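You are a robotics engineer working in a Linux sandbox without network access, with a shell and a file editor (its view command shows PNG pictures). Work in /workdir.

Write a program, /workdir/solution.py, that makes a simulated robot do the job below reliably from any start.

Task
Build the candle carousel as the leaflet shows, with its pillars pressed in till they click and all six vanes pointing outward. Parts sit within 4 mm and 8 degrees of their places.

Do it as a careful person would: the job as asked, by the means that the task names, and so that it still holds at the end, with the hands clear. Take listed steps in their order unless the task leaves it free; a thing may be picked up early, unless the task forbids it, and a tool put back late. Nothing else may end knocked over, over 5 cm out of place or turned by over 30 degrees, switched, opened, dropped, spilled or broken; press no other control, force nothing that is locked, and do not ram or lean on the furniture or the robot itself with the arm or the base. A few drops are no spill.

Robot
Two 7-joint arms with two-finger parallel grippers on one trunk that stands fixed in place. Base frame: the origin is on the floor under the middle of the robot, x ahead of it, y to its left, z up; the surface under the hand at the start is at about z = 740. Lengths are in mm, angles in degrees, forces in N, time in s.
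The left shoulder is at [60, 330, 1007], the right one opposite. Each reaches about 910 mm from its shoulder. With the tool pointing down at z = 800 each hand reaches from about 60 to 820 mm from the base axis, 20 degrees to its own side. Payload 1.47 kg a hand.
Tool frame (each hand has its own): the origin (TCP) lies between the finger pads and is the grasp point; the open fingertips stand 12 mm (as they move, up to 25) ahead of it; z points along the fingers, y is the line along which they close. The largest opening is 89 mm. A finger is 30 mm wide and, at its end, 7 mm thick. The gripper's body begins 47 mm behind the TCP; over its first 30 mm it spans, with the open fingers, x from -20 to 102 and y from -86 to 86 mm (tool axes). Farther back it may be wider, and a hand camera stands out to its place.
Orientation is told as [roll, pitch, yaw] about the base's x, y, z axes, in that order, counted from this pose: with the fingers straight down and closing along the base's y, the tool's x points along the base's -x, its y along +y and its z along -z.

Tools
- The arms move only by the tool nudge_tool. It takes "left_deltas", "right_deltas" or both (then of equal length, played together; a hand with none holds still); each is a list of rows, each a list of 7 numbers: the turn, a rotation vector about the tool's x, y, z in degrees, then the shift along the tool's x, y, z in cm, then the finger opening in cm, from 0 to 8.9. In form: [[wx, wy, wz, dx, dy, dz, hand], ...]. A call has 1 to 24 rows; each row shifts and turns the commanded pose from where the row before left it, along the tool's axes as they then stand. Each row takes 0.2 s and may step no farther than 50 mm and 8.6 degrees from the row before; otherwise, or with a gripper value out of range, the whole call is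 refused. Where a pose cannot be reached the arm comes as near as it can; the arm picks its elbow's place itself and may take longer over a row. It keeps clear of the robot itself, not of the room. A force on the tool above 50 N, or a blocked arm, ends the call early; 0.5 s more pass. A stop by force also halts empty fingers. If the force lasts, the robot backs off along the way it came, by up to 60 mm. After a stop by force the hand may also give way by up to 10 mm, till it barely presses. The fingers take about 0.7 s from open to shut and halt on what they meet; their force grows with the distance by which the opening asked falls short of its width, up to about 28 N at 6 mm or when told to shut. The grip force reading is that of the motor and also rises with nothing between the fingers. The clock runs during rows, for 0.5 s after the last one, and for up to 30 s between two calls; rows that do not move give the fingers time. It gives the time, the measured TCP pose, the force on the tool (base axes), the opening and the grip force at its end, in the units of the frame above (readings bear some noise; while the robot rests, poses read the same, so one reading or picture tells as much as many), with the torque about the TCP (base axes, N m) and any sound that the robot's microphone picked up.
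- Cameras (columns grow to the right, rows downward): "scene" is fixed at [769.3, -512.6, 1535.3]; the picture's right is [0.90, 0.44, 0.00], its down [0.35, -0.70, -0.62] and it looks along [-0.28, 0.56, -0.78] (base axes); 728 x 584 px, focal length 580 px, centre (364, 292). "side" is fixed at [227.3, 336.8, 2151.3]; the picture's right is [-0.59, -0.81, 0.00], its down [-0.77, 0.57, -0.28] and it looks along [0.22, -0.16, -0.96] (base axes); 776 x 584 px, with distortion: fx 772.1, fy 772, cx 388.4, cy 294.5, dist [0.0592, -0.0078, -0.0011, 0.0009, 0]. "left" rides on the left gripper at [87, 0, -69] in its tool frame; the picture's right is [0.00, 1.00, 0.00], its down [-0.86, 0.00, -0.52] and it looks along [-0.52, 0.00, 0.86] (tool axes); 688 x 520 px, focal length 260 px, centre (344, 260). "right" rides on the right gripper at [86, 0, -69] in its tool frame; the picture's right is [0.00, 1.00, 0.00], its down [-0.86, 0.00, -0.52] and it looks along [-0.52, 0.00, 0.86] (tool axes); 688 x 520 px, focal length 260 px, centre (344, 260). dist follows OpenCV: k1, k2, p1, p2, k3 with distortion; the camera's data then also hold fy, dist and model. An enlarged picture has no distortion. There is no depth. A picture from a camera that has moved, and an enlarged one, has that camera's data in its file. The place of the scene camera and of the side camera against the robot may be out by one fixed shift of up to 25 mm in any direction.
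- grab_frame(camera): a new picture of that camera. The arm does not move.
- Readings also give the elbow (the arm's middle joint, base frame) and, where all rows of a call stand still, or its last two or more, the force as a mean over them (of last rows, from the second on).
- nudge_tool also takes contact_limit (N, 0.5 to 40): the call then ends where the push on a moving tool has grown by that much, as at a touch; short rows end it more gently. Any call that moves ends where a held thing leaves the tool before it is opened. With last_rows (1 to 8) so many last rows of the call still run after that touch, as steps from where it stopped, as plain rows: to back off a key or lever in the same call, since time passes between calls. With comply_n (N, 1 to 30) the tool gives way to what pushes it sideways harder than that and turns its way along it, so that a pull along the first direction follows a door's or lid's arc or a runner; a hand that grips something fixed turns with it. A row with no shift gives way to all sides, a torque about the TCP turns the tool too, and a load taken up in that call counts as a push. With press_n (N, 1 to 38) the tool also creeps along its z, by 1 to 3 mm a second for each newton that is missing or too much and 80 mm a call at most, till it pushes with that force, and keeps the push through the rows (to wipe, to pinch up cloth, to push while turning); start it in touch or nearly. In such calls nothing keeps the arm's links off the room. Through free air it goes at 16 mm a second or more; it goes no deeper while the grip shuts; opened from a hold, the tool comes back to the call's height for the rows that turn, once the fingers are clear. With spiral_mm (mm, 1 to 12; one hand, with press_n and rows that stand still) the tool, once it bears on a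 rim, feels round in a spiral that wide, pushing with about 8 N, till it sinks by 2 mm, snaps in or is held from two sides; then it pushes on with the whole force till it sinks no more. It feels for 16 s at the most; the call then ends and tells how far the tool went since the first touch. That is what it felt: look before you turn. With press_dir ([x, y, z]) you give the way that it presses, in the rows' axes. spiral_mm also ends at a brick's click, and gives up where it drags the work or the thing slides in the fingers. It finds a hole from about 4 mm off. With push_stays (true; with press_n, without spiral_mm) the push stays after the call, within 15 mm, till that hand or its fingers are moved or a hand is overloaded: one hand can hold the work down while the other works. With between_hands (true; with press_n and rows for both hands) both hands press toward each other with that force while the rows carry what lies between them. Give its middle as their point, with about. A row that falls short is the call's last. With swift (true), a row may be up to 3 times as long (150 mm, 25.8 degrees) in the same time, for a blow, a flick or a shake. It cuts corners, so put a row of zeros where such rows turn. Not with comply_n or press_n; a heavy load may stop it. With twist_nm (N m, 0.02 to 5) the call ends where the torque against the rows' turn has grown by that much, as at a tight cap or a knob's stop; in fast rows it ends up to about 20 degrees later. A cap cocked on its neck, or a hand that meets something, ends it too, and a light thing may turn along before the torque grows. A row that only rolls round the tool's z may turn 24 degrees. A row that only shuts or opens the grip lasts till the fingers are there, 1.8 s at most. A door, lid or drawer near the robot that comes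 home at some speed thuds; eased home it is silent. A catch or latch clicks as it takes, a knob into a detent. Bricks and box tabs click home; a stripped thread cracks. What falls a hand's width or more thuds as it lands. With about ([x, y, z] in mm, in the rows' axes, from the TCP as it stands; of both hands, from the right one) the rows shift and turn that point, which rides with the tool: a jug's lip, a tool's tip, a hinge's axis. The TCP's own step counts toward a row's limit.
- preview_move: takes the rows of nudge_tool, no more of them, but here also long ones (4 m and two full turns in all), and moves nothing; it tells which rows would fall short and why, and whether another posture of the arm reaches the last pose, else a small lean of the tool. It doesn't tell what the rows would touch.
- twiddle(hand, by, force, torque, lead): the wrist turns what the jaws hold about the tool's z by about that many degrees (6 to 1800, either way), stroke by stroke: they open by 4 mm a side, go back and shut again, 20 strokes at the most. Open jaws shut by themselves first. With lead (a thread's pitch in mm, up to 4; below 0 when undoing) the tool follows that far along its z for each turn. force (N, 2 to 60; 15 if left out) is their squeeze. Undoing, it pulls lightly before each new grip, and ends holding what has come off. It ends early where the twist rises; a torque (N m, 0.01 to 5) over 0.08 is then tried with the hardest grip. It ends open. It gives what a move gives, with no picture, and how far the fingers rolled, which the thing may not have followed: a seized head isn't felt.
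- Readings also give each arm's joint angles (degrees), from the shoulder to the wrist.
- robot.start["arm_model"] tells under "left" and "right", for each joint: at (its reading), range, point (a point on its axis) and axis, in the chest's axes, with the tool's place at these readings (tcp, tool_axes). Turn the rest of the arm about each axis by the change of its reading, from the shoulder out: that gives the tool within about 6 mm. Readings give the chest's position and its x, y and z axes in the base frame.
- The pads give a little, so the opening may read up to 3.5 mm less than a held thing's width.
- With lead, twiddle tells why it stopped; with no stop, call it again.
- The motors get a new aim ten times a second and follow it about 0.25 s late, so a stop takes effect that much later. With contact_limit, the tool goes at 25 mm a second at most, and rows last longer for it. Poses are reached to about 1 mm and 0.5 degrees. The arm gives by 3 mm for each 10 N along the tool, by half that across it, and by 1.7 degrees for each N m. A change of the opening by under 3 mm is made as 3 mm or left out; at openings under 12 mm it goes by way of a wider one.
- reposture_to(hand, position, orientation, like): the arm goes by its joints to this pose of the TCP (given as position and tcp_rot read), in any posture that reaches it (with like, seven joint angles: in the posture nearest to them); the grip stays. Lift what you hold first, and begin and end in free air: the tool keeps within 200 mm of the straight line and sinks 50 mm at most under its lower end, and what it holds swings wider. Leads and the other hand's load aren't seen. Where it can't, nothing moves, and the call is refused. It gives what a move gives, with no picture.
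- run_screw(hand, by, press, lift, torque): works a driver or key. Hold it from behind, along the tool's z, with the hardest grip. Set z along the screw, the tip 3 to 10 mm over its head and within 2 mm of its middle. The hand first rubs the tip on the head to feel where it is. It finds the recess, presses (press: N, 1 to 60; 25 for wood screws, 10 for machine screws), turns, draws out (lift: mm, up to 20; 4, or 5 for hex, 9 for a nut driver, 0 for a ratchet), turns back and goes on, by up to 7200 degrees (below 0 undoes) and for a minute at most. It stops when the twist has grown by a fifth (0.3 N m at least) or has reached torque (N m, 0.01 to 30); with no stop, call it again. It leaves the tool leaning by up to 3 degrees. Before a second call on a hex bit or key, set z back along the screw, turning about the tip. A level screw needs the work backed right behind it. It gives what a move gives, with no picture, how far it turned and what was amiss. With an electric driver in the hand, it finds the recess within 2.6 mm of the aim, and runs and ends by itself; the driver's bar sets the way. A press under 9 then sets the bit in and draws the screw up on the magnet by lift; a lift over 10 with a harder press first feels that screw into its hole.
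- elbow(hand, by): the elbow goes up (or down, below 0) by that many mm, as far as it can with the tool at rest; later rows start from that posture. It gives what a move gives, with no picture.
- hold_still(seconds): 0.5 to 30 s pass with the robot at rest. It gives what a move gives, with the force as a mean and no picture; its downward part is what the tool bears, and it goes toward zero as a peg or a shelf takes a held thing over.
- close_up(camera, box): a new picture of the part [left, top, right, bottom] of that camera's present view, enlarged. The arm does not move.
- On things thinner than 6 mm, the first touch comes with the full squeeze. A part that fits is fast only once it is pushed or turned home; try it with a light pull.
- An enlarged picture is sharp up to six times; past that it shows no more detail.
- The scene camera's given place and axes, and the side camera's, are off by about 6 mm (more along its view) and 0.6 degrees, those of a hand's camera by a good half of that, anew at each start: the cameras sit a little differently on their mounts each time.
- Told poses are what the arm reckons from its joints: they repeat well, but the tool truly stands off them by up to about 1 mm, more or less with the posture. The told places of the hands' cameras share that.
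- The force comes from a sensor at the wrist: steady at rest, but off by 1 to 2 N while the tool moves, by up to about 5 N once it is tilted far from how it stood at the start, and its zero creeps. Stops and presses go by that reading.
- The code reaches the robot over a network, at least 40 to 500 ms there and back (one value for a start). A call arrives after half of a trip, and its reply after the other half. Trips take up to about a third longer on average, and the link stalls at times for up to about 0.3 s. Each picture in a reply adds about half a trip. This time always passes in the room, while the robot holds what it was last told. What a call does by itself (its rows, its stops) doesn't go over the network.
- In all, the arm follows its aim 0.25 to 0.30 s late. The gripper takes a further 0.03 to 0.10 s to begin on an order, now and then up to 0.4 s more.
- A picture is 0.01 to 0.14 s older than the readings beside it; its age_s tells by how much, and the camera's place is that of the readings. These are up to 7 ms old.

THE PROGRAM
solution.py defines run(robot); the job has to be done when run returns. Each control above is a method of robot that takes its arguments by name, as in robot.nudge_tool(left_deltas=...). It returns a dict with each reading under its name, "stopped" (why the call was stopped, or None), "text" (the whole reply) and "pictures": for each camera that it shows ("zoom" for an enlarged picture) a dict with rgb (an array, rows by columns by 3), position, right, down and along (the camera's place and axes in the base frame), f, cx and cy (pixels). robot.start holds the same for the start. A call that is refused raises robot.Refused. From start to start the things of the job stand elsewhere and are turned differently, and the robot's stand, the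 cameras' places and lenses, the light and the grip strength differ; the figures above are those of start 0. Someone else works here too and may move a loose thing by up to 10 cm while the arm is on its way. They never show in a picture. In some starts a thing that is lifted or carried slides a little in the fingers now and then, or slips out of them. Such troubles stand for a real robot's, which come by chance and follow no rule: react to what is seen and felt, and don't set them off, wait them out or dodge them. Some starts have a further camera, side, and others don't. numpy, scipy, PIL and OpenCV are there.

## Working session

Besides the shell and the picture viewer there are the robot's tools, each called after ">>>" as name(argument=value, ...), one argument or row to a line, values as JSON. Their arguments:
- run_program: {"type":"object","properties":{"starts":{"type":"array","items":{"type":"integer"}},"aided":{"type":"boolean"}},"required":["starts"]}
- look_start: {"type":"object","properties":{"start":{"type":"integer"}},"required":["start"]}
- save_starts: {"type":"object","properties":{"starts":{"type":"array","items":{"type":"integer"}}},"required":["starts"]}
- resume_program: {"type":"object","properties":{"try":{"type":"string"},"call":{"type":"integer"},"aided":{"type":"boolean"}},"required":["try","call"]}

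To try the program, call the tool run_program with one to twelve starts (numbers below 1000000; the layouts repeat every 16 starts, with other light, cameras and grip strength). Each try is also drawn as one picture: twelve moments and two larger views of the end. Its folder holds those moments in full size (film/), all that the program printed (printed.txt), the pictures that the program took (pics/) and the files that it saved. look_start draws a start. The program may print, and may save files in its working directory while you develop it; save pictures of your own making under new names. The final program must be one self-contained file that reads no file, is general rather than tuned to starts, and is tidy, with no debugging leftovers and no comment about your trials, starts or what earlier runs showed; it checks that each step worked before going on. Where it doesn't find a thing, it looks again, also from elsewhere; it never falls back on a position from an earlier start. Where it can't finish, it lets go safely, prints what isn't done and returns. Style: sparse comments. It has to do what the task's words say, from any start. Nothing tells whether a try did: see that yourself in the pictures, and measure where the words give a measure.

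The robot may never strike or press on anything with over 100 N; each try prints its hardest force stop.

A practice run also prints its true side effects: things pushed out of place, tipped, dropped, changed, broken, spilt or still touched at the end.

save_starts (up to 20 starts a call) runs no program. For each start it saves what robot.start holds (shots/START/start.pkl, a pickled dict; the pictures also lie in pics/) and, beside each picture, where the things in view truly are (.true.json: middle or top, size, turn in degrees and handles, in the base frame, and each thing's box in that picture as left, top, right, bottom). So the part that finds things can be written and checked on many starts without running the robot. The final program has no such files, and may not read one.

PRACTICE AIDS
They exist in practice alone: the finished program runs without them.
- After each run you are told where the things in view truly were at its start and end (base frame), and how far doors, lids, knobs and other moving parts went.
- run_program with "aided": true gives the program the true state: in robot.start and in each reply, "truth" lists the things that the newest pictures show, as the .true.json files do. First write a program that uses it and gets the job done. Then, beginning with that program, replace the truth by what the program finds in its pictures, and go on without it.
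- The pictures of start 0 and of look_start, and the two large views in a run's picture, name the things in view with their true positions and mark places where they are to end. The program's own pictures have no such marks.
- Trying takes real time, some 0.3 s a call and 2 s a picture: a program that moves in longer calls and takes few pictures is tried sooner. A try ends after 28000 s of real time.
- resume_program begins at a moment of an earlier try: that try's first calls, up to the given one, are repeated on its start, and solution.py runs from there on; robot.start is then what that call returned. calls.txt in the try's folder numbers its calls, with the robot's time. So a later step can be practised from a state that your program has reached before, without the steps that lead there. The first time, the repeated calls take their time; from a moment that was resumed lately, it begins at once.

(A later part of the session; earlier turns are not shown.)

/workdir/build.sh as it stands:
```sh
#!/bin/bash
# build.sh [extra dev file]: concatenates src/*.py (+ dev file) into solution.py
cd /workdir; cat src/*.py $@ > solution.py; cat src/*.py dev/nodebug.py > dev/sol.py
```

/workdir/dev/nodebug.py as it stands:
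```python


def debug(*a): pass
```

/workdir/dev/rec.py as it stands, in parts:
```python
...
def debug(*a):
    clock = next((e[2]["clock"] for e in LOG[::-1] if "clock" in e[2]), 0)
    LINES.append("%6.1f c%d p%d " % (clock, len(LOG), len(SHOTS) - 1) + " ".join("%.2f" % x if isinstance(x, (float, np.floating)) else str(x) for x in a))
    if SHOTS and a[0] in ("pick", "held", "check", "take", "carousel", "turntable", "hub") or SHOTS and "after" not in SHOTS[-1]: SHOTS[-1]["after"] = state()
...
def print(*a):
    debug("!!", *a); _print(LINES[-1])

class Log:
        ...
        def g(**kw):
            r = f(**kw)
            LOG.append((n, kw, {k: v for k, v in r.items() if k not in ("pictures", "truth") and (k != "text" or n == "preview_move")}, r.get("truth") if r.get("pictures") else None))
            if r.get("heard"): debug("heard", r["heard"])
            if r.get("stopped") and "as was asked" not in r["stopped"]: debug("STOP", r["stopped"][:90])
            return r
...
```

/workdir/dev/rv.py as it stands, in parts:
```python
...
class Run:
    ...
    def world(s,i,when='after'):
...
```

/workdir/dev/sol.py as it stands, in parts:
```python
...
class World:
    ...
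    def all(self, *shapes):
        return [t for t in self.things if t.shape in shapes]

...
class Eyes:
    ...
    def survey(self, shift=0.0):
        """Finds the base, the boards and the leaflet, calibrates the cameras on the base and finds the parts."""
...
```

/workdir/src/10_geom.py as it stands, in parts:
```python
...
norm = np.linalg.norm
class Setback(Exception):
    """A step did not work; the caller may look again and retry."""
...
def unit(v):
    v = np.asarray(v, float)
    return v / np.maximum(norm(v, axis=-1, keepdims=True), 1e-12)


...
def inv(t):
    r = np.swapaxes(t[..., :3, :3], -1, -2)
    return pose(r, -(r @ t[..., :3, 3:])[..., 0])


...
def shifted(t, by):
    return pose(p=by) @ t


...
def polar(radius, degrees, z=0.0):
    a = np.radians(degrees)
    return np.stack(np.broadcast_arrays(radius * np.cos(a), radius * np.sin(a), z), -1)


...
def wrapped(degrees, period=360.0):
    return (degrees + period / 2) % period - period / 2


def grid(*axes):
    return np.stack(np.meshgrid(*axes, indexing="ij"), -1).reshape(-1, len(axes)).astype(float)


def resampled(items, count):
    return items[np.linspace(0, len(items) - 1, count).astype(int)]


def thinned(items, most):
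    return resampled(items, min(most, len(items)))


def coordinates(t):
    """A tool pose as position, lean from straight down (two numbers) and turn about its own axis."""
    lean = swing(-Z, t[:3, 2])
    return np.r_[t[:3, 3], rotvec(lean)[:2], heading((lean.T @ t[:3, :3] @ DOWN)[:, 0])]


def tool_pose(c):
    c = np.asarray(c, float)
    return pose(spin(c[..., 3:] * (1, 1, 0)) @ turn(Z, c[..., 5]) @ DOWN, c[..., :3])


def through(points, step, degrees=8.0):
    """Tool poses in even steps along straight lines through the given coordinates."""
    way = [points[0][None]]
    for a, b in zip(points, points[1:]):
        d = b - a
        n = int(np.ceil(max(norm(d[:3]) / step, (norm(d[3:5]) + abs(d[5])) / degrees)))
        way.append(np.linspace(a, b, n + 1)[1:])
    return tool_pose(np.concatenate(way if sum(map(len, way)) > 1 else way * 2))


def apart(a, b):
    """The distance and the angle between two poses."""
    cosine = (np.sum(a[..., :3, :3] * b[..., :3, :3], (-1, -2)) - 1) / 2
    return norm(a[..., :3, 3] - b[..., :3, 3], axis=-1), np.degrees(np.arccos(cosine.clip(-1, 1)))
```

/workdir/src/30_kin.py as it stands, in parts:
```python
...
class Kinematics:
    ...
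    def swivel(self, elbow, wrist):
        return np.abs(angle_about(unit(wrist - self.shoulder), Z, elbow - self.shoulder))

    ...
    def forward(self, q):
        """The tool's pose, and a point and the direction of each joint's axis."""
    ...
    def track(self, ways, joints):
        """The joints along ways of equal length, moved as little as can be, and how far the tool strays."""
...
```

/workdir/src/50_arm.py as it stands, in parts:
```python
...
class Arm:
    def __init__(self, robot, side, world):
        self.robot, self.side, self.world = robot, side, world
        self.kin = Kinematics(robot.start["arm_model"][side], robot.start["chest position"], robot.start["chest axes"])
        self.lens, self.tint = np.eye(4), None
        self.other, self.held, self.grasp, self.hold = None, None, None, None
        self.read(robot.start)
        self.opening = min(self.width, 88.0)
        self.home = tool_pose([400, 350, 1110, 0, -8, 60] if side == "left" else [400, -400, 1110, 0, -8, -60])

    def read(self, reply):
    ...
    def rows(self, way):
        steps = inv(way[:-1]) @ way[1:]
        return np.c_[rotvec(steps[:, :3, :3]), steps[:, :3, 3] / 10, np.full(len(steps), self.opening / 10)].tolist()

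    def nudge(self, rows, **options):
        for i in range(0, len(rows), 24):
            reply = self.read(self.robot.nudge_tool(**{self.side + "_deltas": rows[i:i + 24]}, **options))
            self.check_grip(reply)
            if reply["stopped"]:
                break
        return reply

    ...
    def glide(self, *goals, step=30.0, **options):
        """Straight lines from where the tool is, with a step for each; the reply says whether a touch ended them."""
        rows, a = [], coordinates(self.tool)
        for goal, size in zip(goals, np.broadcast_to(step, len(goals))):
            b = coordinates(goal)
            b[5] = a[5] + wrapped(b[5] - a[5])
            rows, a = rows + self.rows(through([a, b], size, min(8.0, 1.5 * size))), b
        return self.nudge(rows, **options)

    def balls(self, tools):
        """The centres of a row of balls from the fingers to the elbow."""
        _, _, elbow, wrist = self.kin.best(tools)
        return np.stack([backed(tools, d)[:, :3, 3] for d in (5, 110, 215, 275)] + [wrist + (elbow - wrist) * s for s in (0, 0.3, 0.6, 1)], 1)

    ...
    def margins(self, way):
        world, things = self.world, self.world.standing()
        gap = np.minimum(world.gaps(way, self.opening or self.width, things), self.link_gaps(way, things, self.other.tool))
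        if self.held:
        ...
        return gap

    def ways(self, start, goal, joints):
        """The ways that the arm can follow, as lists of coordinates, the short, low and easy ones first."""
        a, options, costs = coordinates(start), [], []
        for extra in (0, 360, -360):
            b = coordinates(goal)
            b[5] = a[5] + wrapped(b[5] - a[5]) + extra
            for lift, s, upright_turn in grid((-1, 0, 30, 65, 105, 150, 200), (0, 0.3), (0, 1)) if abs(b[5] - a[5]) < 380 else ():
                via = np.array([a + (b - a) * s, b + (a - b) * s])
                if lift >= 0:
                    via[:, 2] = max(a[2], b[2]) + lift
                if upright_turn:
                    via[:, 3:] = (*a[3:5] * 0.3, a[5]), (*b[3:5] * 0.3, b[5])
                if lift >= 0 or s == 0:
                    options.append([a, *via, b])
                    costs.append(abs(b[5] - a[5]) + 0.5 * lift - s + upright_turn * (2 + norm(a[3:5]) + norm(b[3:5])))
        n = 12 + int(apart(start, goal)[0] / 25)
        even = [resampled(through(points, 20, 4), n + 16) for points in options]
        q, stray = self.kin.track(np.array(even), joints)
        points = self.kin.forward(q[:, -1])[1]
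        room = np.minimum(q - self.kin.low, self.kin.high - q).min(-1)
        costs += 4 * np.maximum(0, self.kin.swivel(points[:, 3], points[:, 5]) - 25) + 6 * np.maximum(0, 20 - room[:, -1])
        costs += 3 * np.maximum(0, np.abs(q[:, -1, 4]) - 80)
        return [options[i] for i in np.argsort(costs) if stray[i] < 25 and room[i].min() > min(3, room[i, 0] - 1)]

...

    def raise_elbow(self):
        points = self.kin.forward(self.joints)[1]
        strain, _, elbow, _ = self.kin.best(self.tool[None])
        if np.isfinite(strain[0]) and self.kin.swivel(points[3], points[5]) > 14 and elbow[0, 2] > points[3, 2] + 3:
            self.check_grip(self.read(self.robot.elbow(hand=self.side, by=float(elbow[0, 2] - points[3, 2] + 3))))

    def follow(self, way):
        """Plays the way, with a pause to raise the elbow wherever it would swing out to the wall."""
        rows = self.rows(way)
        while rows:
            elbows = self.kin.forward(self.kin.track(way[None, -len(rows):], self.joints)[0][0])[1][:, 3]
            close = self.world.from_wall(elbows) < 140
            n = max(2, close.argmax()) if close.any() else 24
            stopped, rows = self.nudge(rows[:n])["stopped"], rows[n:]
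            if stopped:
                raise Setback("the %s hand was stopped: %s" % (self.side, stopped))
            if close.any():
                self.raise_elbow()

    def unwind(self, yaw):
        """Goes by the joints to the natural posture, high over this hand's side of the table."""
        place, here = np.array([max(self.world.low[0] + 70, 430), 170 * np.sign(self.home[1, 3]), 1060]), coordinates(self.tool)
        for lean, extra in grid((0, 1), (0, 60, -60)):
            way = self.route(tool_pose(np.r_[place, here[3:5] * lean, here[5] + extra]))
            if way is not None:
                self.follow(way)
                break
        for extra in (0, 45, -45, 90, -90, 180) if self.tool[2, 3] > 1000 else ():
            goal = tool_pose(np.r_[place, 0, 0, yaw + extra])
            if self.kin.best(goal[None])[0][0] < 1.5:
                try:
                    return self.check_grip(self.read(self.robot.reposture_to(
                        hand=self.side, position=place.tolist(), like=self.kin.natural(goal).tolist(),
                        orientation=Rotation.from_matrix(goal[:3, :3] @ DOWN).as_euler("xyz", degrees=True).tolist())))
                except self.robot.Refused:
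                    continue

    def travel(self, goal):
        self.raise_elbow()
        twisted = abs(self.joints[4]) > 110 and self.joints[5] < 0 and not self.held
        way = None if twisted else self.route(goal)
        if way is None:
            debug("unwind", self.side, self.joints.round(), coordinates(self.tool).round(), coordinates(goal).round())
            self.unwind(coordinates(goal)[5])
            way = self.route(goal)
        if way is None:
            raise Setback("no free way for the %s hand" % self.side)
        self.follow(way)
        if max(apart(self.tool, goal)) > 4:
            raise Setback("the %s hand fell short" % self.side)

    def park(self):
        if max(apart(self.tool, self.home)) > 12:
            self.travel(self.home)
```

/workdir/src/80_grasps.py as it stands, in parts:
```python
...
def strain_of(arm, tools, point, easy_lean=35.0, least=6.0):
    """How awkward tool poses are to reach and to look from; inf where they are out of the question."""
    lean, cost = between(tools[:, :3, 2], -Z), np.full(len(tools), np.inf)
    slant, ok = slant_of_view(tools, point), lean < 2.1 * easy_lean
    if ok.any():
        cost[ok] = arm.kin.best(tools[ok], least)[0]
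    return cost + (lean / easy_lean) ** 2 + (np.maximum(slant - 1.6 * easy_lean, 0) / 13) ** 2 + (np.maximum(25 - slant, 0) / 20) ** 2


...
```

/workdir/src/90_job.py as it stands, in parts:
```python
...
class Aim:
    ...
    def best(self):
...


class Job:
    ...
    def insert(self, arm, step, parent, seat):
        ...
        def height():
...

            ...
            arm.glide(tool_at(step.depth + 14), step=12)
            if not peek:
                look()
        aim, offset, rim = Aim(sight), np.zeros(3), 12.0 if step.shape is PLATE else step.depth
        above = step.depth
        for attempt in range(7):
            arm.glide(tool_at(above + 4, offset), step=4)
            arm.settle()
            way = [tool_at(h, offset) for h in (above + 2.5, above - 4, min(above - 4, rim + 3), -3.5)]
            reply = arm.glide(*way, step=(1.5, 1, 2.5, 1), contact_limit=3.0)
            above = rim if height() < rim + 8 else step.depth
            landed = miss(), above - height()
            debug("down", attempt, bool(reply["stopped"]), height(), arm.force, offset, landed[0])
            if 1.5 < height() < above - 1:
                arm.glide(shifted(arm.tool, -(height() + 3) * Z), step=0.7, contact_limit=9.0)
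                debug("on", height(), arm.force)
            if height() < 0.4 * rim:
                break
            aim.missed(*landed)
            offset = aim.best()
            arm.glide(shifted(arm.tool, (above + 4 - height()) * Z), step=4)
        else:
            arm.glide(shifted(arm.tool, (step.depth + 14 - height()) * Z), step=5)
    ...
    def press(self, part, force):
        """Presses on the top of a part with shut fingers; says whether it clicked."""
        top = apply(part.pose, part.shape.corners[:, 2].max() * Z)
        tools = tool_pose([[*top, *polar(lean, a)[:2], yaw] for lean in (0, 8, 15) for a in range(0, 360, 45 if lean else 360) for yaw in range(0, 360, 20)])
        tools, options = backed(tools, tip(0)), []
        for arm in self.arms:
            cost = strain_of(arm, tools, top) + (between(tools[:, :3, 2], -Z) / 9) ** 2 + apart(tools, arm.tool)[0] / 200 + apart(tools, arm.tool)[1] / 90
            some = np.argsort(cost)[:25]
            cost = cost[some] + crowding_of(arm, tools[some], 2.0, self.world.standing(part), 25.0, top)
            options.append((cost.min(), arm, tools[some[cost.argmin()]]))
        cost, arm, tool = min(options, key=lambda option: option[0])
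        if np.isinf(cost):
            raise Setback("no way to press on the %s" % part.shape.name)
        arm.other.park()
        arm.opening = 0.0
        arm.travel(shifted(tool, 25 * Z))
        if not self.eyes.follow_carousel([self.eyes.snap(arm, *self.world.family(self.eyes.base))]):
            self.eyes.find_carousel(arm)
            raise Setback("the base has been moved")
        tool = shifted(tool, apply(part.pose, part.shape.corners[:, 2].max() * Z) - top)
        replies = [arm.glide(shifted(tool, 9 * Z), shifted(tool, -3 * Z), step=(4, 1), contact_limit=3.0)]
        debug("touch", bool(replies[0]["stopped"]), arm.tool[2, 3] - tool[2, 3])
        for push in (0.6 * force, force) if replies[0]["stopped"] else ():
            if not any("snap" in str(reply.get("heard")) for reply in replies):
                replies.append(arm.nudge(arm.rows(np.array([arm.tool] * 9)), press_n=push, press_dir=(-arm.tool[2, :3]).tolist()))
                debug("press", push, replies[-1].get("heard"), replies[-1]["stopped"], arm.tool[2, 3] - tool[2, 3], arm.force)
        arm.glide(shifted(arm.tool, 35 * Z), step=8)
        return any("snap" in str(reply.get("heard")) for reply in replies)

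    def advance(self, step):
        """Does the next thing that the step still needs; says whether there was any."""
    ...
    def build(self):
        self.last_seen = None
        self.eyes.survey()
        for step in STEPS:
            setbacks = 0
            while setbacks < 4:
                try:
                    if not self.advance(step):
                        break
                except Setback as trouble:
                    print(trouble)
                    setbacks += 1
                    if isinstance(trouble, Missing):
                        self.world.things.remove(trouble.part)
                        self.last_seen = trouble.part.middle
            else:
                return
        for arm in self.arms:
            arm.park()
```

```bash
cd /workdir; F='carousel|turntable 0|close F|width'; grep -v -E "$F" runs/014_start10/debug.txt | cut -c1-170 | tail -32; echo; grep -v -E "$F" runs/014_start2/debug.txt | cut -c1-170 | tail -14;  echo; grep -v -E "$F" runs/014_start3/debug.txt | cut -c1-170 | tail -22; echo; grep -B3 -A2 "fell short" runs/014_start6/debug.txt; grep -h -E "down|^.* on " runs/014*/debug.txt | cut -c1-120
```

```text
 508.9 c257 p42 press 22.20 snap None -1.19 [-3.3 -2.3 22. ]
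 519.6 c263 p43 touch False -0.37
 521.5 c264 p43 !! a pillar did not click
 530.5 c270 p44 touch True -0.12
 532.9 c271 p44 heard snap
 532.9 c271 p44 press 22.20 snap None -1.42 [-6.  -4.  22.3]
 545.0 c278 p45 touch True 0.43
 547.4 c279 p45 heard snap
 547.4 c279 p45 press 22.20 snap None -1.07 [-6.7 -3.7 22.4]
 559.6 c286 p46 touch True 0.86
 562.2 c287 p46 heard snap
 562.2 c287 p46 press 22.20 snap None -0.54 [-5.2 -3.5 21.7]
 564.2 c288 p46 PLAN top plate left 1.09 24.00 [ 574.  382.  801.    1.    0. -111.] False
 578.9 c296 p47 pick top plate 0.87 [ 1.  -0.  -0.9] [-0.9 -0.2 -0.6]
 587.0 c299 p47 seating left 0.48
 594.3 c303 p48 held 0.84 [ 0.2 -0.3  0.6] [ 0.2 -0.5  0. ]
 609.2 c308 p48 down 0 True -0.78 [-0.5  1.1 -0.1] [0. 0. 0.] [  0.2   0.9 -42.8]
 614.0 c312 p49 check 0.85 [-0.4  0.  -0.9] [-0.5  0.2  0.1]
 614.0 c312 p49 PLAN candle left 1.90 13.80 [464. 434. 809.   0.  -1.  57.] False
 630.6 c317 p50 pick candle 0.89 [ 0.6 -1.1 -0.2] [ 0.7 -0.  -0.4]
 639.5 c320 p50 seating left 2.04
 639.5 c320 p50 unwind left [ -12.    1.   -2.  139.   -1.   39. -137.] [464. 432. 840.   1.  -1.  56.] [510. -76. 856.   1.  -0.  81.]
 646.3 c323 p50 !! no free way for the left hand
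 646.3 c323 p50 seating left 2.04
 646.3 c323 p50 unwind left [ 23. -15.   1. 117.   0.  78. -76.] [ 430.  170. 1060.   -0.   -0.   81.] [510. -76. 856.   1.  -0.  81.]
 650.4 c326 p50 !! no free way for the left hand
 650.4 c326 p50 seating left 2.04
 650.4 c326 p50 unwind left [ 22. -15.   1. 117.   0.  78. -76.] [ 430.  170. 1060.    0.    0.   81.] [510. -76. 856.   1.  -0.  81.]
 654.5 c329 p50 !! no free way for the left hand
 654.5 c329 p50 seating left 2.04
 654.5 c329 p50 unwind left [ 22. -15.   1. 117.   0.  78. -76.] [ 430.  170. 1060.   -0.   -0.   81.] [510. -76. 856.   1.  -0.  81.]
 658.6 c332 p50 !! no free way for the left hand

 609.6 c345 p50 on -1.29 [ 2.7 -0.2  1.7]
 613.7 c349 p51 check 0.70 [-0. -0. -0.] [ 0.2 -0.6  0. ]
 613.7 c349 p51 PLAN candle right 2.98 13.80 [311. 307. 794.   3.  -7.  24.] False
 613.7 c349 p51 unwind right [ -89.  -13.  142.  122.    4.   43. -127.] [367.  66. 868.   0.  -7.  -2.] [305. 305. 839.   3.  -7.  24.]
 632.6 c352 p51 !! no free way for the right hand
 632.6 c352 p51 PLAN candle right 2.98 13.80 [311. 307. 794.   3.  -7.  24.] False
 632.6 c352 p51 unwind right [ -3. -16.  23. 117.   6.  78. 129.] [ 430. -170. 1060.   -0.   -0.   69.] [305. 305. 839.   3.  -7.  24.]
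 644.1 c355 p51 !! no free way for the right hand
 644.1 c355 p51 PLAN candle right 2.98 13.80 [311. 307. 794.   3.  -7.  24.] False
 644.1 c355 p51 unwind right [ -3. -16.  23. 117.   6.  78. 129.] [ 430. -170. 1060.   -0.   -0.   69.] [305. 305. 839.   3.  -7.  24.]
 655.7 c358 p51 !! no free way for the right hand
 655.7 c358 p51 PLAN candle right 2.98 13.80 [311. 307. 794.   3.  -7.  24.] False
 655.7 c358 p51 unwind right [ -3. -16.  23. 117.   6.  78. 129.] [ 430. -170. 1060.   -0.   -0.   69.] [305. 305. 839.   3.  -7.  24.]
 667.6 c361 p51 !! no free way for the right hand

 238.2 c124 p22 down 0 True -0.35 [-0.4 -0.8  0.4] [0. 0. 0.] [-0.2 -0.5 -9. ]
 243.1 c128 p23 check 0.86 [ 0.5 -0.2  2.1] [ 0.5  2.5 -0. ]
 243.1 c128 p23 PLAN toadstool left 4.16 24.00 [ 545.  486.  800.    1.   -6. -168.] False
 256.7 c133 p24 pick toadstool 0.83 [1.4 0.5 3.3] [ 0.1 -0.2  5. ]
 264.6 c136 p24 seating left 2.54
 264.6 c136 p24 unwind left [ 131.  -17. -148.  124.  -15.   36.   10.] [ 546.  486.  835.    2.   -6. -163.] [612.  33. 839.   6.   2. -79.]
 268.2 c138 p24 !! no free way for the left hand
 268.2 c138 p24 seating left 2.45
 274.3 c142 p25 held 0.76 [-0.  -0.2  0.2] [-0.1  0.6 -0.1]
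 282.3 c145 p25 down 0 True 0.30 [ 0.1 -0.4  0.7] [0. 0. 0.] [ 0.5 -0.3 -8.4]
 287.1 c149 p26 check 0.76 [-0.3  1.1 -1.7] [-1.7  4.1  1. ]
 287.1 c149 p26 PLAN toadstool left 4.51 24.00 [468. 487. 791.  -6.  -2. 108.] False
 299.9 c156 p27 pick toadstool 0.79 [0.7 1.3 0.2] [-0.3 -0.4 -0.1]
 308.0 c159 p27 seating left 3.45
 309.5 c160 p27 unwind left [  22.   11.  -46.  133.   22.   41. -112.] [469. 488. 823.  -6.  -2. 108.] [610.  32. 840.   7.   1. -77.]
 318.7 c163 p27 !! no free way for the left hand
 318.7 c163 p27 seating left 3.45
 318.7 c163 p27 unwind left [ 20.  -5.   1. 107.   0.  78. 123.] [ 486.  170. 1060.   -0.    0.  -77.] [610.  32. 840.   7.   1. -77.]
 322.1 c166 p27 !! no free way for the left hand
 322.1 c166 p27 seating left 3.45
 322.1 c166 p27 unwind left [ 20.  -5.   1. 107.   0.  78. 123.] [ 486.  170. 1060.   -0.    0.  -77.] [610.  32. 840.   7.   1. -77.]
 325.5 c169 p27 !! no free way for the left hand

 341.6 c192 p29 turntable 0.64 [-0.5  0.2 -1.5] [0.3 0.4 1.2]
 341.6 c192 p29 check 0.83 [-0.7 -0.2  1. ] [ 0.7 -2.  -0.2]
 341.6 c192 p29 PLAN pillar right 1.44 16.00 [ 589. -334.  869.   -0.    0. -140.] False
 351.7 c200 p29 !! the left hand fell short
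 351.7 c200 p29 PLAN pillar right 1.44 16.00 [ 589. -334.  869.   -0.    0. -140.] False
 368.6 c210 p30 pick pillar 0.93 [-0.5  0.2 -0. ] [0.2 0.1 0.6]
 172.1 c99 p19 down 0 True 7.87 [ 0.   0.7 -1. ] [0. 0. 0.] [ 0.3  0.3 -6.1]
 176.2 c100 p19 on -2.63 [ 0.2  0.8 -1. ]
 223.1 c118 p22 down 0 True -0.49 [0.  0.9 0.1] [0. 0. 0.] [ 0.9 -0.1 -9.2]
 277.0 c142 p25 down 0 True -0.58 [-0.3  0.4  0. ] [0. 0. 0.] [ 0.7  0.3 -9.3]
 331.5 c166 p28 down 0 True -0.81 [ 0.5  0.4 -0.1] [0. 0. 0.] [ 0.1 -0.2 -9.5]
 370.3 c185 p31 down 0 True 0.38 [ 0.5  0.4 -0.5] [0. 0. 0.] [  0.1  -0.5 -11.6]
 412.9 c206 p34 down 0 True 0.73 [-0.5  0.   0.5] [0. 0. 0.] [ -0.1   0.1 -11.3]
 452.4 c226 p37 down 0 True 0.07 [-0.6  0.2  0.3] [0. 0. 0.] [  0.1   0.2 -11.9]
 487.2 c245 p40 down 0 True 8.81 [0.  0.4 0.9] [0. 0. 0.] [ 0.2 -0.1 -3.2]
 491.4 c246 p40 on -0.09 [-0.4 -0.3  4.6]
 609.2 c308 p48 down 0 True -0.78 [-0.5  1.1 -0.1] [0. 0. 0.] [  0.2   0.9 -42.8]
 187.5 c110 p19 down 0 False -3.08 [ 0.1  0.1 -0.7] [0. 0. 0.] [  0.5   0.2 -17.1]
 229.3 c129 p22 down 0 True 6.88 [ 0.3  0.6 -0.5] [0. 0. 0.] [-0.2 -0.6 -1.8]
 231.8 c130 p22 on 6.75 [ 0.2  0.4 -0.4]
 239.1 c134 p22 down 1 True -0.75 [0.1 0.1 0.1] [0.  0.5 0. ] [ 0.4  0.7 -9.5]
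 287.1 c158 p25 down 0 True -0.78 [0.1 0.  1.1] [0. 0. 0.] [ 0.1 -0.4 -9.5]
 322.5 c180 p28 down 0 True 5.78 [ 0.   0.  -0.4] [0. 0. 0.] [-0.1 -0.3 -2.9]
 325.7 c181 p28 on -0.59 [-1.4  0.3  4. ]
 363.6 c202 p31 down 0 True 0.86 [ 0.2  0.3 -0.2] [0. 0. 0.] [  1.    0.6 -11.1]
 394.8 c221 p34 down 0 True 0.64 [ 0.5 -0.1  0. ] [0. 0. 0.] [  0.4  -0.3 -11.4]
 424.7 c242 p37 down 0 True 9.87 [-0.4  0.6 -0.1] [0. 0. 0.] [ 0.7 -0.5 -2.1]
 429.1 c243 p37 on 0.67 [-0.8  0.4  5.3]
 461.0 c264 p40 down 0 True 8.85 [ 0.1  0.  -0.4] [0. 0. 0.] [-0.3  0.1 -3.1]
 463.6 c265 p40 on 8.85 [ 0.   0.  -0.1]
 469.3 c269 p40 down 1 True 9.14 [0.7 0.7 0. ] [-0.5 -0.5  0. ] [ 0.4 -0.8 -2.9]
 472.0 c270 p40 on 9.25 [ 0.6  0.5 -0.3]
 479.5 c274 p40 down 2 True 0.34 [ 0.5  0.1 -0.3] [-1.5  0.   0. ] [ -0.6  -0.3 -11.7]
 556.7 c322 p47 down 0 True -0.42 [ 0.  -0.1  0.4] [0. 0. 0.] [  0.5  -0.8 -42.4]
 606.0 c344 p50 down 0 True 7.41 [2.4 0.5 0.1] [0. 0. 0.] [ 1.3 -0.7 -5.6]
 609.6 c345 p50 on -1.29 [ 2.7 -0.2  1.7]
 189.5 c104 p19 down 0 True 9.69 [-0.3 -0.2 -0.8] [0. 0. 0.] [-0.3  0.3 -4.3]
 194.1 c105 p19 on -2.21 [-0.7 -0.1  2. ]
 238.2 c124 p22 down 0 True -0.35 [-0.4 -0.8  0.4] [0. 0. 0.] [-0.2 -0.5 -9. ]
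 282.3 c145 p25 down 0 True 0.30 [ 0.1 -0.4  0.7] [0. 0. 0.] [ 0.5 -0.3 -8.4]
 186.7 c119 p19 down 0 True 9.44 [-0.2  0.4 -0.6] [0. 0. 0.] [ 0.4  0.1 -4.6]
 190.9 c120 p19 on -2.86 [-0.2  0.3  0.4]
 235.8 c139 p22 down 0 False -1.53 [-0.7  0.6  2.7] [0. 0. 0.] [  0.1  -0.5 -10.2]
 284.4 c163 p25 down 0 True 5.67 [-0.1 -0.2 -0.2] [0. 0. 0.] [ 0.2 -0.6 -3. ]
 287.6 c164 p25 on -0.81 [-0.8 -0.6  2.9]
 337.5 c188 p28 down 0 False -1.88 [-0.5  0.7  2.6] [0. 0. 0.] [ -0.    0.1 -10.6]
 387.5 c220 p31 down 0 True 9.56 [-0.4  0.5 -0.2] [0. 0. 0.] [ 0.4 -0.1 -2.4]
 391.7 c221 p31 on 1.06 [-1.4 -1.1  6.6]
 425.0 c239 p34 down 0 True 0.86 [ 0.1 -0.1  0.1] [0. 0. 0.] [ -0.9   0.2 -11.1]
 455.4 c257 p37 down 0 True 0.42 [0.2 0.  0.6] [0. 0. 0.] [ -0.5   0.7 -11.6]
 482.1 c275 p40 down 0 True 9.43 [0.2 0.  0.1] [0. 0. 0.] [ 0.2 -0.  -2.6]
 484.8 c276 p40 on 9.23 [-0.2  0.1  0.1]
 493.4 c280 p40 down 1 True 0.23 [0.1 0.5 0.6] [ 0. -1.  0.] [ -0.2  -0.2 -11.8]
 578.1 c331 p47 down 0 True -0.93 [-0.4  0.1  0.8] [0. 0. 0.] [  1.8   0.9 -42.9]
```

```bash
cd /workdir/dev && python - <<'E'
from rv import *
r=Run(14,6)
for i in range(190,201):
    n,kw,rep,_=r.log[i]
    print(i+1,n,{k:(len(v) if isinstance(v,list) else v) for k,v in kw.items()},rep.get('left_position'),rep.get('left_tcp_rot'),rep.get('left_joint angles'),[k for k in rep if 'short' in k], rep.get('text','')[:200] if n=='preview_move' else '')
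print(r.log[199][2].keys())
r=Run(14,10); print(r.log[262][2]['left_force'],r.log[262][2]['right_force'])
E
```

```text
191 hold_still {'seconds': 0.5} [519.8, -57.7, 852.4] [-0.7, 6.3, -75.7] [40.7, 36.2, 0.7, 84.3, -3.8, 65.2, 147.3] [] 
192 close_up {'camera': 'left', 'box': 4} None None None [] 
193 preview_move {'left_deltas': 24} None None None [] every row is in reach
194 nudge_tool {'left_deltas': 24} [518.4, -56.8, 1104.3] [-0.5, 6.0, -75.7] [41.6, 48.3, -0.3, 20.9, -3.1, 116.0, 144.5] [] 
195 nudge_tool {'left_deltas': 2} [514.4, -62.1, 1102.3] [-0.9, 6.1, -79.0] [42.1, 47.6, 0.0, 22.6, -3.2, 115.2, 141.9] [] 
196 nudge_tool {'left_deltas': 2} [513.7, -64.9, 1101.2] [-0.9, 6.1, -80.6] [42.4, 47.7, 0.2, 22.6, -3.5, 115.0, 140.6] [] 
197 nudge_tool {'left_deltas': 2} [512.7, -65.9, 1101.2] [-0.9, 6.1, -81.6] [42.6, 47.7, 0.3, 22.6, -3.6, 115.0, 139.8] [] 
198 nudge_tool {'left_deltas': 2} [511.9, -66.8, 1100.1] [-1.4, 6.0, -82.7] [42.5, 47.7, 0.5, 22.8, -3.5, 114.9, 138.9] [] 
199 nudge_tool {'left_deltas': 2} [512.1, -67.6, 1099.8] [-1.3, 5.9, -83.4] [42.6, 49.3, 0.4, 19.9, -3.5, 116.1, 138.1] [] 
200 nudge_tool {'left_deltas': 2} [512.3, -67.7, 1098.9] [-1.4, 6.0, -84.4] [42.6, 48.4, 0.5, 21.7, -3.7, 115.3, 137.2] [] 
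201 preview_move {'left_deltas': 24} None None None [] every row is in reach
dict_keys(['stopped', 'clock', 'left_position', 'left_tcp_rot', 'left_force', 'left_wrist_torque', 'left_grip_width', 'left_grip_force', 'left_joint angles', 'left_elbow', 'left hand out of reach, approached as far as the arm can', 'right_position', 'right_tcp_rot', 'right_force', 'right_wrist_torque', 'right_grip_width', 'right_grip_force', 'right_joint angles', 'right_elbow', "left joints allow a turn about the tool's z of", 'chest position', 'chest axes'])
[0.2, 1.0, -0.3] [-0.8, 0.0, 3.0]
```

```bash
cd /workdir && python - <<'E'
def sub(f,a,b):
    s=open(f).read(); assert s.count(a)==1,(f,a,s.count(a)); open(f,'w').write(s.replace(a,b))
def cut(f,a,b,new):
    s=open(f).read(); i=s.index(a); j=s.index(b,i) if b else len(s); open(f,'w').write(s[:i]+new+s[j:])
cut('src/10_geom.py','def through(','def apart(','''def through(points, steps):
    """Tool poses along straight lines through the given coordinates, with a length of step for each line."""
    way = [points[0][None]]
    for a, b, step in zip(points, points[1:], np.broadcast_to(steps, len(points) - 1)):
        d = b - a
        n = int(np.ceil(max(norm(d[:3]) / step, (norm(d[3:5]) + abs(d[5])) / np.clip(step / 3, 3, 8))))
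        way.append(np.linspace(a, b, n + 1)[1:])
    return tool_pose(np.concatenate(way if sum(map(len, way)) > 1 else way * 2))


''')
f='src/50_arm.py'
sub(f,'''        self.home = tool_pose([400, 350, 1110, 0, -8, 60] if side == "left" else [400, -400, 1110, 0, -8, -60])
''','''        self.troubles = []

    @property
    def home(self):
        left = [min(self.world.low[0] + 300, 620), self.world.high[1] - 170, 1110, 0, -12, 100]
        return tool_pose(left if self.side == "left" else [360, -600, 1110, 0, -8, -100])
''')
cut(f,'        rows, a = [], coordinates(self.tool)','    def balls','''        points = np.array([coordinates(tool) for tool in (self.tool, *goals)])
        points[:, 5] = np.unwrap(points[:, 5], period=360)
        return self.nudge(self.rows(through(points, step)), **options)

''')
cut(f,'    def ways(self','    def raise_elbow','''    def way_out(self, tool):
        """The best straight shift from a tight place to one with room all round."""
        if self.margins(tool[None])[0] > 18:
            return np.zeros(3)
        slanted = unit(polar(np.repeat((0.25, 0.6, 1.5), 8), np.arange(24) * 45.0, 1))
        shifts = np.r_[[Z, -tool[:3, 2]], slanted][:, None] * np.array([4, 9, 15, 22, 30, 39, 49, 60, 72, 85, 100, 116, 134])[:, None]
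        tools = shifted(tool, shifts.reshape(-1, 3))
        gaps = np.where(np.isfinite(self.kin.best(tools)[0]), self.margins(tools), -20).reshape(shifts.shape[:2])
        cost = np.cumsum(0.3 + 20 * np.exp(-gaps / 2), 1) + np.maximum(21 - gaps, 0) * 1.5 + 1 - unit(shifts)[..., 2]
        return shifts.reshape(-1, 3)[cost.argmin()]

    def ways(self, goal):
        """The ways that the arm can follow, as lists of coordinates, the short, low and easy ones first."""
        start, options, costs = coordinates(self.tool), [], []
        a, into = start + np.r_[self.way_out(self.tool), 0, 0, 0], np.r_[self.way_out(goal), 0, 0, 0]
        for extra in (0, 360, -360):
            b = coordinates(goal) + into
            b[5] = a[5] + wrapped(b[5] - a[5]) + extra
            for lift, s, t, upright_turn in grid((-1, 0, 30, 65, 105, 150, 200), (0, 0.3), (0, 0.3), (0, 1)) if abs(b[5] - a[5]) < 380 else ():
                via = np.array([a + (b - a) * s, b + (a - b) * t])
                if lift >= 0:
                    via[:, 2] = max(a[2], b[2]) + lift
                if upright_turn:
                    via[:, 3:] = (*a[3:5] * 0.3, a[5]), (*b[3:5] * 0.3, b[5])
                if lift >= 0 or s == t == 0:
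                    options.append([start, a, *via, b, b - into])
                    costs.append(abs(b[5] - a[5]) + 0.5 * lift - s - t + upright_turn * (2 + norm(a[3:5]) + norm(b[3:5])))
        n = 30 + int(apart(self.tool, goal)[0] / 25)
        q, stray = self.kin.track(np.array([resampled(through(points, 14), n) for points in options]), self.joints)
        points = self.kin.forward(q[:, -1])[1]
        room, bend = np.minimum(q - self.kin.low, self.kin.high - q).min(-1), q[..., 3]
        stretch = np.minimum(np.minimum(bend[:, 0], bend[:, -1]), 45) - bend.min(1)
        costs += 4 * np.maximum(0, self.kin.swivel(points[:, 3], points[:, 5]) - 25) + 6 * np.maximum(0, 20 - room[:, -1])
        costs += 3 * np.maximum(0, np.abs(q[:, -1, 4]) - 80) + 12 * np.maximum(stretch, 0)
        return [options[i] for i in np.argsort(costs) if stray[i] < 20 and room[i].min() > min(3, room[i, 0] - 1)]

    def free(self, points, margin):
        """Whether the way keeps the margin, which it may give up near its two ends."""
        way = through(points, 15.0)
        if self.margins(way[1::4] if len(way) > 8 else way).min() < min(margin, self.margins(way[[0, -1]]).min()) - 1.5:
            return False
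        gap = self.margins(way)
        gone = np.r_[0, np.cumsum(np.add(*apart(way[:-1], way[1:])))]
        return np.all(gap >= np.minimum(margin, np.minimum(gap[0] + 0.1 * gone, gap[-1] + 0.1 * (gone[-1] - gone)) - 1.5))

    def route(self, goal):
        options, refused, fast = self.ways(goal), [], 36.0 if self.held else 46.0
        for margin in (20, 10):
            for i, points in enumerate(options):
                if len(refused) < 6 and i not in refused and self.free(points[1:-1], margin):
                    way = through(points, (12, fast, fast, fast, 10))
                    if not any("fall short" in key for key in self.robot.preview_move(**{self.side + "_deltas": self.rows(thinned(way, 25))})):
                        return way
                    refused.append(i)
        return None

''')
cut(f,'            stopped, rows = self.nudge','    def unwind','''            reply, rows = self.nudge(rows[:n]), rows[n:]
            if reply["stopped"]:
                raise Setback("the %s hand was stopped: %s" % (self.side, reply["stopped"]))
            if any("out of reach" in key for key in reply):
                return
            if close.any():
                self.raise_elbow()

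''')
cut(f,'    def travel','    def park','''    def travel(self, goal):
        unwound = False
        for _ in range(4):
            self.raise_elbow()
            twisted = abs(self.joints[4]) > 110 and self.joints[5] < 0 and not self.held and not unwound
            way = None if twisted else self.route(goal)
            if way is not None:
                self.follow(way)
                if max(apart(self.tool, goal)) < 4:
                    return
                debug("short", self.side, self.joints.round(), coordinates(self.tool).round(), coordinates(goal).round())
            elif not unwound:
                debug("unwind", self.side, self.joints.round(), coordinates(self.tool).round(), coordinates(goal).round())
                self.unwind(coordinates(goal)[5])
                unwound = True
            else:
                break
        self.troubles.append(goal)
        raise Setback("no free way for the %s hand" % self.side)

''')
sub(f,'''            if reply["stopped"]:
                break
        return reply''','''            if reply["stopped"] or any("out of reach" in key for key in reply):
                break
        return reply''')
sub('src/80_grasps.py','''    return cost + (lean / easy_lean) ** 2''','''    for trouble in arm.troubles:
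        distance, angle = apart(tools, trouble)
        cost += 6 * np.exp(-(distance / 70) ** 2 - (angle / 35) ** 2)
    return cost + (lean / easy_lean) ** 2''')
f='src/90_job.py'
sub(f,'rim + 3), -3.5)]','rim + 3), -5)]')
sub(f,'shifted(tool, -3 * Z), step=(4, 1)','shifted(tool, -7 * Z), step=(4, 1)')
sub(f,'-(height() + 3) * Z','-(height() + 5) * Z')
sub(f,'''        self.last_seen = None
        self.eyes.survey()''','''        self.last_seen = None
        self.eyes.survey()''')
sub(f,'''                    if not self.advance(step):
                        break
''','''                    if not self.advance(step):
                        break
                    for arm in self.arms:
                        arm.troubles = []
''')
E
./build.sh dev/rec.py; cd dev; cat > t12.py <<'E'
from rv import *
def case(n,s,goal,side):
    r=Run(n,s); w=r.world(None); 
    last=[e[2] for e in r.log if 'left_position' in e[2]][-1]
    for a in r.arms.values():
        a.read(last); a.opening=0.0 if any(t.hand is a for t in w.things) else 23.
        for t in w.things:
            if t.hand is a: a.hold=inv(a.tool)@t.pose; a.held=t
    a=r.arms[side]; a.other.tool=a.other.home
    class P:
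        def preview_move(s,**k): return {}
    a.robot=P(); t0=time.time(); g=tool_pose(goal)
    print(a.margins(g[None]),a.way_out(g),[x.kin.best(x.home[None])[:2] for x in r.arms.values()]); way=a.route(g); print(time.time()-t0, None if way is None else (len(way),a.margins(way).round()))
case(14,10,[510,-76,856,1,0,81],'left')
case(14,2,[305,305,839,3,-7,24],'right')
case(14,3,[610,32,840,7,1,-77],'left')
r=Run(14,6);k=r.arms['left'].kin
for j4 in (15,20,25,30,35,45):
    q=k.at.copy();q[3]=j4;p=k.forward(q)[1]; print(j4,norm(p[3]-p[0])+norm(p[5]-p[3])-norm(p[5]-p[0]))
E
python t12.py
```

```text
[9.07] [  0.   -12.48   8.32] [[array([0.02]), array([[ 97.28,   5.56,  71.59, -96.  ]])], [array([0.02]), array([[ 114.06,    7.94,   79.43, -128.  ]])]]
0.40761828422546387 (18, array([25., 25., 25., 25., 25., 25., 25., 25., 25., 25., 25., 25., 25., 25., 21., 21., 15.,  9.]))
[6.6] [-2.68 -1.15 21.81] [[array([0.02]), array([[ 103.99,    7.22,   71.65, -104.  ]])], [array([0.02]), array([[ 114.1 ,    7.93,   79.43, -128.  ]])]]
0.299633264541626 (51, array([25., 25., 25., 25., 25., 25., 25., 25., 25., 25., 25., 25., 25., 25., 25., 25., 25., 25., 25., 25., 25., 25., 25., 25., 25., 25., 25., 25., 25., 25., 25., 25.,
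       25., 25., 25., 25., 25., 25., 25., 25., 25., 25., 25., 25., 25., 25., 25., 21., 14., 11.,  7.]))
[4.48] [  0.   -18.31  12.2 ] [[array([0.03]), array([[ 82.06,   0.5 ,  74.5 , -96.  ]])], [array([0.02]), array([[ 114.04,    7.97,   79.44, -128.  ]])]]
0.6346340179443359 (16, array([25., 25., 25., 25., 25., 25., 25., 25., 25., 25., 25., 25., 22., 16., 10.,  4.]))
15 1.5352223703283698
20 0.20800925237711
25 0.10699562210743352
30 1.232377703373345
35 3.581969247945949
45 11.933146301419129
```

```bash
cd /workdir && sed -i 's/bend\[:, -1\]), 45)/bend[:, -1]), 58)/' src/50_arm.py && ./build.sh dev/rec.py
```

```text
(no output)
```

>>> run_program(
  starts=[10,2,6],
)

```text
start 10: the program ran to its end; ended at 1038 s after 522 calls; force stops 0; side effects: pyramid candle3 is still touched; picture: runs/015_start10/film.png
truly, at the start (base frame, mm): carousel base middle [524.0, 11.0, 758.0], turned -99.0 degrees; green turntable middle [577.0, 236.0, 823.0], turned -97.0 degrees; red toadstool middle [405.0, 440.0, 772.0], turned -97.0 degrees; red toadstool middle [363.0, 424.0, 763.0], turned -106.0 degrees; red toadstool middle [317.0, 267.0, 763.0], turned -52.0 degrees; carousel top plate middle [574.0, 382.0, 777.0], turned -97.0 degrees; red fan hub middle [445.0, 219.0, 774.0], turned -94.0 degrees; fan vane middle [336.0, -151.0, 755.0], turned -53.0 degrees; fan vane middle [449.0, -415.0, 755.0], turned 110.0 degrees; fan vane middle [431.0, -204.0, 763.0], turned -92.0 degrees; fan vane middle [428.0, -319.0, 763.0], turned -92.0 degrees; fan vane middle [336.0, -290.0, 755.0], turned 13.0 degrees; fan vane middle [498.0, -321.0, 763.0], turned -92.0 degrees; thin red candle middle [465.0, 433.0, 779.0], turned -97.0 degrees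; thin red candle middle [458.0, 376.0, 779.0], turned -97.0 degrees; thin red candle middle [381.0, 274.0, 779.0], turned -97.0 degrees
truly, at the end (base frame, mm): carousel base middle [524.0, 11.0, 758.0], turned -99.0 degrees; green turntable middle [524.0, 12.0, 827.0], turned -20.0 degrees; red toadstool middle [534.0, 38.0, 787.0], turned -137.0 degrees; red toadstool middle [497.0, 7.0, 787.0], turned -6.0 degrees; red toadstool middle [542.0, -10.0, 787.0], turned 85.0 degrees; carousel top plate middle [524.0, 12.0, 876.0], turned 81.0 degrees; red fan hub middle [445.0, 219.0, 774.0], turned -94.0 degrees; fan vane middle [336.0, -151.0, 755.0], turned -53.0 degrees; fan vane middle [449.0, -415.0, 755.0], turned 110.0 degrees; fan vane middle [431.0, -204.0, 763.0], turned -92.0 degrees; fan vane middle [428.0, -319.0, 763.0], turned -92.0 degrees; fan vane middle [336.0, -290.0, 755.0], turned 13.0 degrees; fan vane middle [498.0, -321.0, 763.0], turned -92.0 degrees; thin red candle middle [510.0, -76.0, 797.0], turned 23.0 degrees; thin red candle middle [611.0, -2.0, 797.0], turned 114.0 degrees; thin red candle middle [381.0, 274.0, 779.0], turned -97.0 degrees
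 818.7 c402 p57 !! the candle did not go in
 891.4 c442 p58 !! the candle did not go in
 963.5 c482 p59 !! the candle did not go in
1037.7 c522 p60 !! the candle did not go in
cpu 93 calls 522 pics 61

start 2: the program ran to its end; ended at 1086 s after 617 calls; force stops 0; side effects: none; picture: runs/015_start2/film.png
truly, at the start (base frame, mm): carousel base middle [465.0, 62.0, 758.0], turned -93.0 degrees; green turntable middle [512.0, 287.0, 823.0], turned -92.0 degrees; red toadstool middle [390.0, 520.0, 763.0], turned 79.0 degrees; red toadstool middle [322.0, 418.0, 772.0], turned -92.0 degrees; red toadstool middle [274.0, 272.0, 763.0], turned 6.0 degrees; carousel top plate middle [498.0, 431.0, 777.0], turned -92.0 degrees; red fan hub middle [404.0, 239.0, 774.0], turned 179.0 degrees; fan vane middle [314.0, -178.0, 755.0], turned -23.0 degrees; fan vane middle [328.0, -302.0, 755.0], turned -15.0 degrees; fan vane middle [398.0, -156.0, 763.0], turned -84.0 degrees; fan vane middle [409.0, -270.0, 763.0], turned -84.0 degrees; fan vane middle [468.0, -149.0, 763.0], turned -84.0 degrees; fan vane middle [436.0, -378.0, 752.0], turned 160.0 degrees; thin red candle middle [384.0, 474.0, 779.0], turned -92.0 degrees; thin red candle middle [382.0, 416.0, 779.0], turned -92.0 degrees; thin red candle middle [314.0, 309.0, 779.0], turned -92.0 degrees
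truly, at the end (base frame, mm): carousel base middle [465.0, 62.0, 758.0], turned -93.0 degrees; green turntable middle [465.0, 62.0, 827.0], turned -164.0 degrees; red toadstool middle [438.0, 69.0, 787.0], turned 161.0 degrees; red toadstool middle [485.0, 82.0, 787.0], turned -67.0 degrees; red toadstool middle [473.0, 35.0, 787.0], turned 57.0 degrees; carousel top plate middle [466.0, 62.0, 876.0], turned -3.0 degrees; red fan hub middle [465.0, 62.0, 913.0], turned 16.0 degrees; fan vane middle [450.0, 0.0, 912.0], turned -104.0 degrees; fan vane middle [512.0, 18.0, 912.0], turned -44.0 degrees; fan vane middle [419.0, 106.0, 912.0], turned 136.0 degrees; fan vane middle [480.0, 125.0, 912.0], turned 76.0 degrees; fan vane middle [404.0, 44.0, 912.0], turned -164.0 degrees; fan vane middle [527.0, 80.0, 912.0], turned 16.0 degrees; thin red candle middle [470.0, 150.0, 797.0], turned -9.0 degrees; thin red candle middle [553.0, 58.0, 797.0], turned -117.0 degrees; thin red candle middle [377.0, 67.0, 797.0], turned 88.0 degrees
1045.4 c588 p84 !! the vane did not go in
cpu 139 calls 617 pics 88

start 6: the program ran to its end; ended at 962 s after 578 calls; force stops 0; side effects: pyramid vane5 is still touched; picture: runs/015_start6/film.png
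truly, at the start (base frame, mm): carousel base middle [495.0, -24.0, 758.0], turned -95.0 degrees; green turntable middle [575.0, 178.0, 823.0], turned -94.0 degrees; red toadstool middle [320.0, 388.0, 763.0], turned -48.0 degrees; red toadstool middle [318.0, 326.0, 763.0], turned 2.0 degrees; red toadstool middle [317.0, 137.0, 763.0], turned 85.0 degrees; carousel top plate middle [564.0, 323.0, 777.0], turned -94.0 degrees; red fan hub middle [459.0, 195.0, 774.0], turned -94.0 degrees; fan vane middle [331.0, -381.0, 752.0], turned 74.0 degrees; fan vane middle [380.0, -375.0, 763.0], turned -87.0 degrees; fan vane middle [443.0, -256.0, 763.0], turned -87.0 degrees; fan vane middle [450.0, -371.0, 763.0], turned -87.0 degrees; fan vane middle [513.0, -251.0, 763.0], turned -86.0 degrees; fan vane middle [478.0, -482.0, 752.0], turned -7.0 degrees; thin red candle middle [452.0, 368.0, 779.0], turned -94.0 degrees; thin red candle middle [448.0, 310.0, 779.0], turned -94.0 degrees; thin red candle middle [377.0, 205.0, 779.0], turned -94.0 degrees
truly, at the end (base frame, mm): carousel base middle [495.0, -24.0, 758.0], turned -95.0 degrees; green turntable middle [496.0, -24.0, 827.0], turned 13.0 degrees; red toadstool middle [489.0, 4.0, 787.0], turned -171.0 degrees; red toadstool middle [475.0, -43.0, 787.0], turned -41.0 degrees; red toadstool middle [522.0, -32.0, 787.0], turned 87.0 degrees; carousel top plate middle [496.0, -24.0, 876.0], turned -5.0 degrees; red fan hub middle [495.0, -24.0, 913.0], turned -103.0 degrees; fan vane middle [331.0, -381.0, 752.0], turned 74.0 degrees; fan vane middle [380.0, -375.0, 763.0], turned -87.0 degrees; fan vane middle [443.0, -256.0, 763.0], turned -87.0 degrees; fan vane middle [450.0, -371.0, 763.0], turned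 -87.0 degrees; fan vane middle [513.0, -251.0, 763.0], turned -87.0 degrees; fan vane middle [434.0, -32.0, 932.0], turned -175.0 degrees; thin red candle middle [583.0, -31.0, 797.0], turned -19.0 degrees; thin red candle middle [488.0, -111.0, 797.0], turned 36.0 degrees; thin red candle middle [408.0, -16.0, 797.0], turned 110.0 degrees
 839.0 c476 p68 !! the vane did not go in
 880.6 c509 p69 !! the vane did not go in
 922.8 c545 p71 !! the vane did not go in
 961.6 c578 p72 !! the vane did not go in
cpu 110 calls 578 pics 73
```

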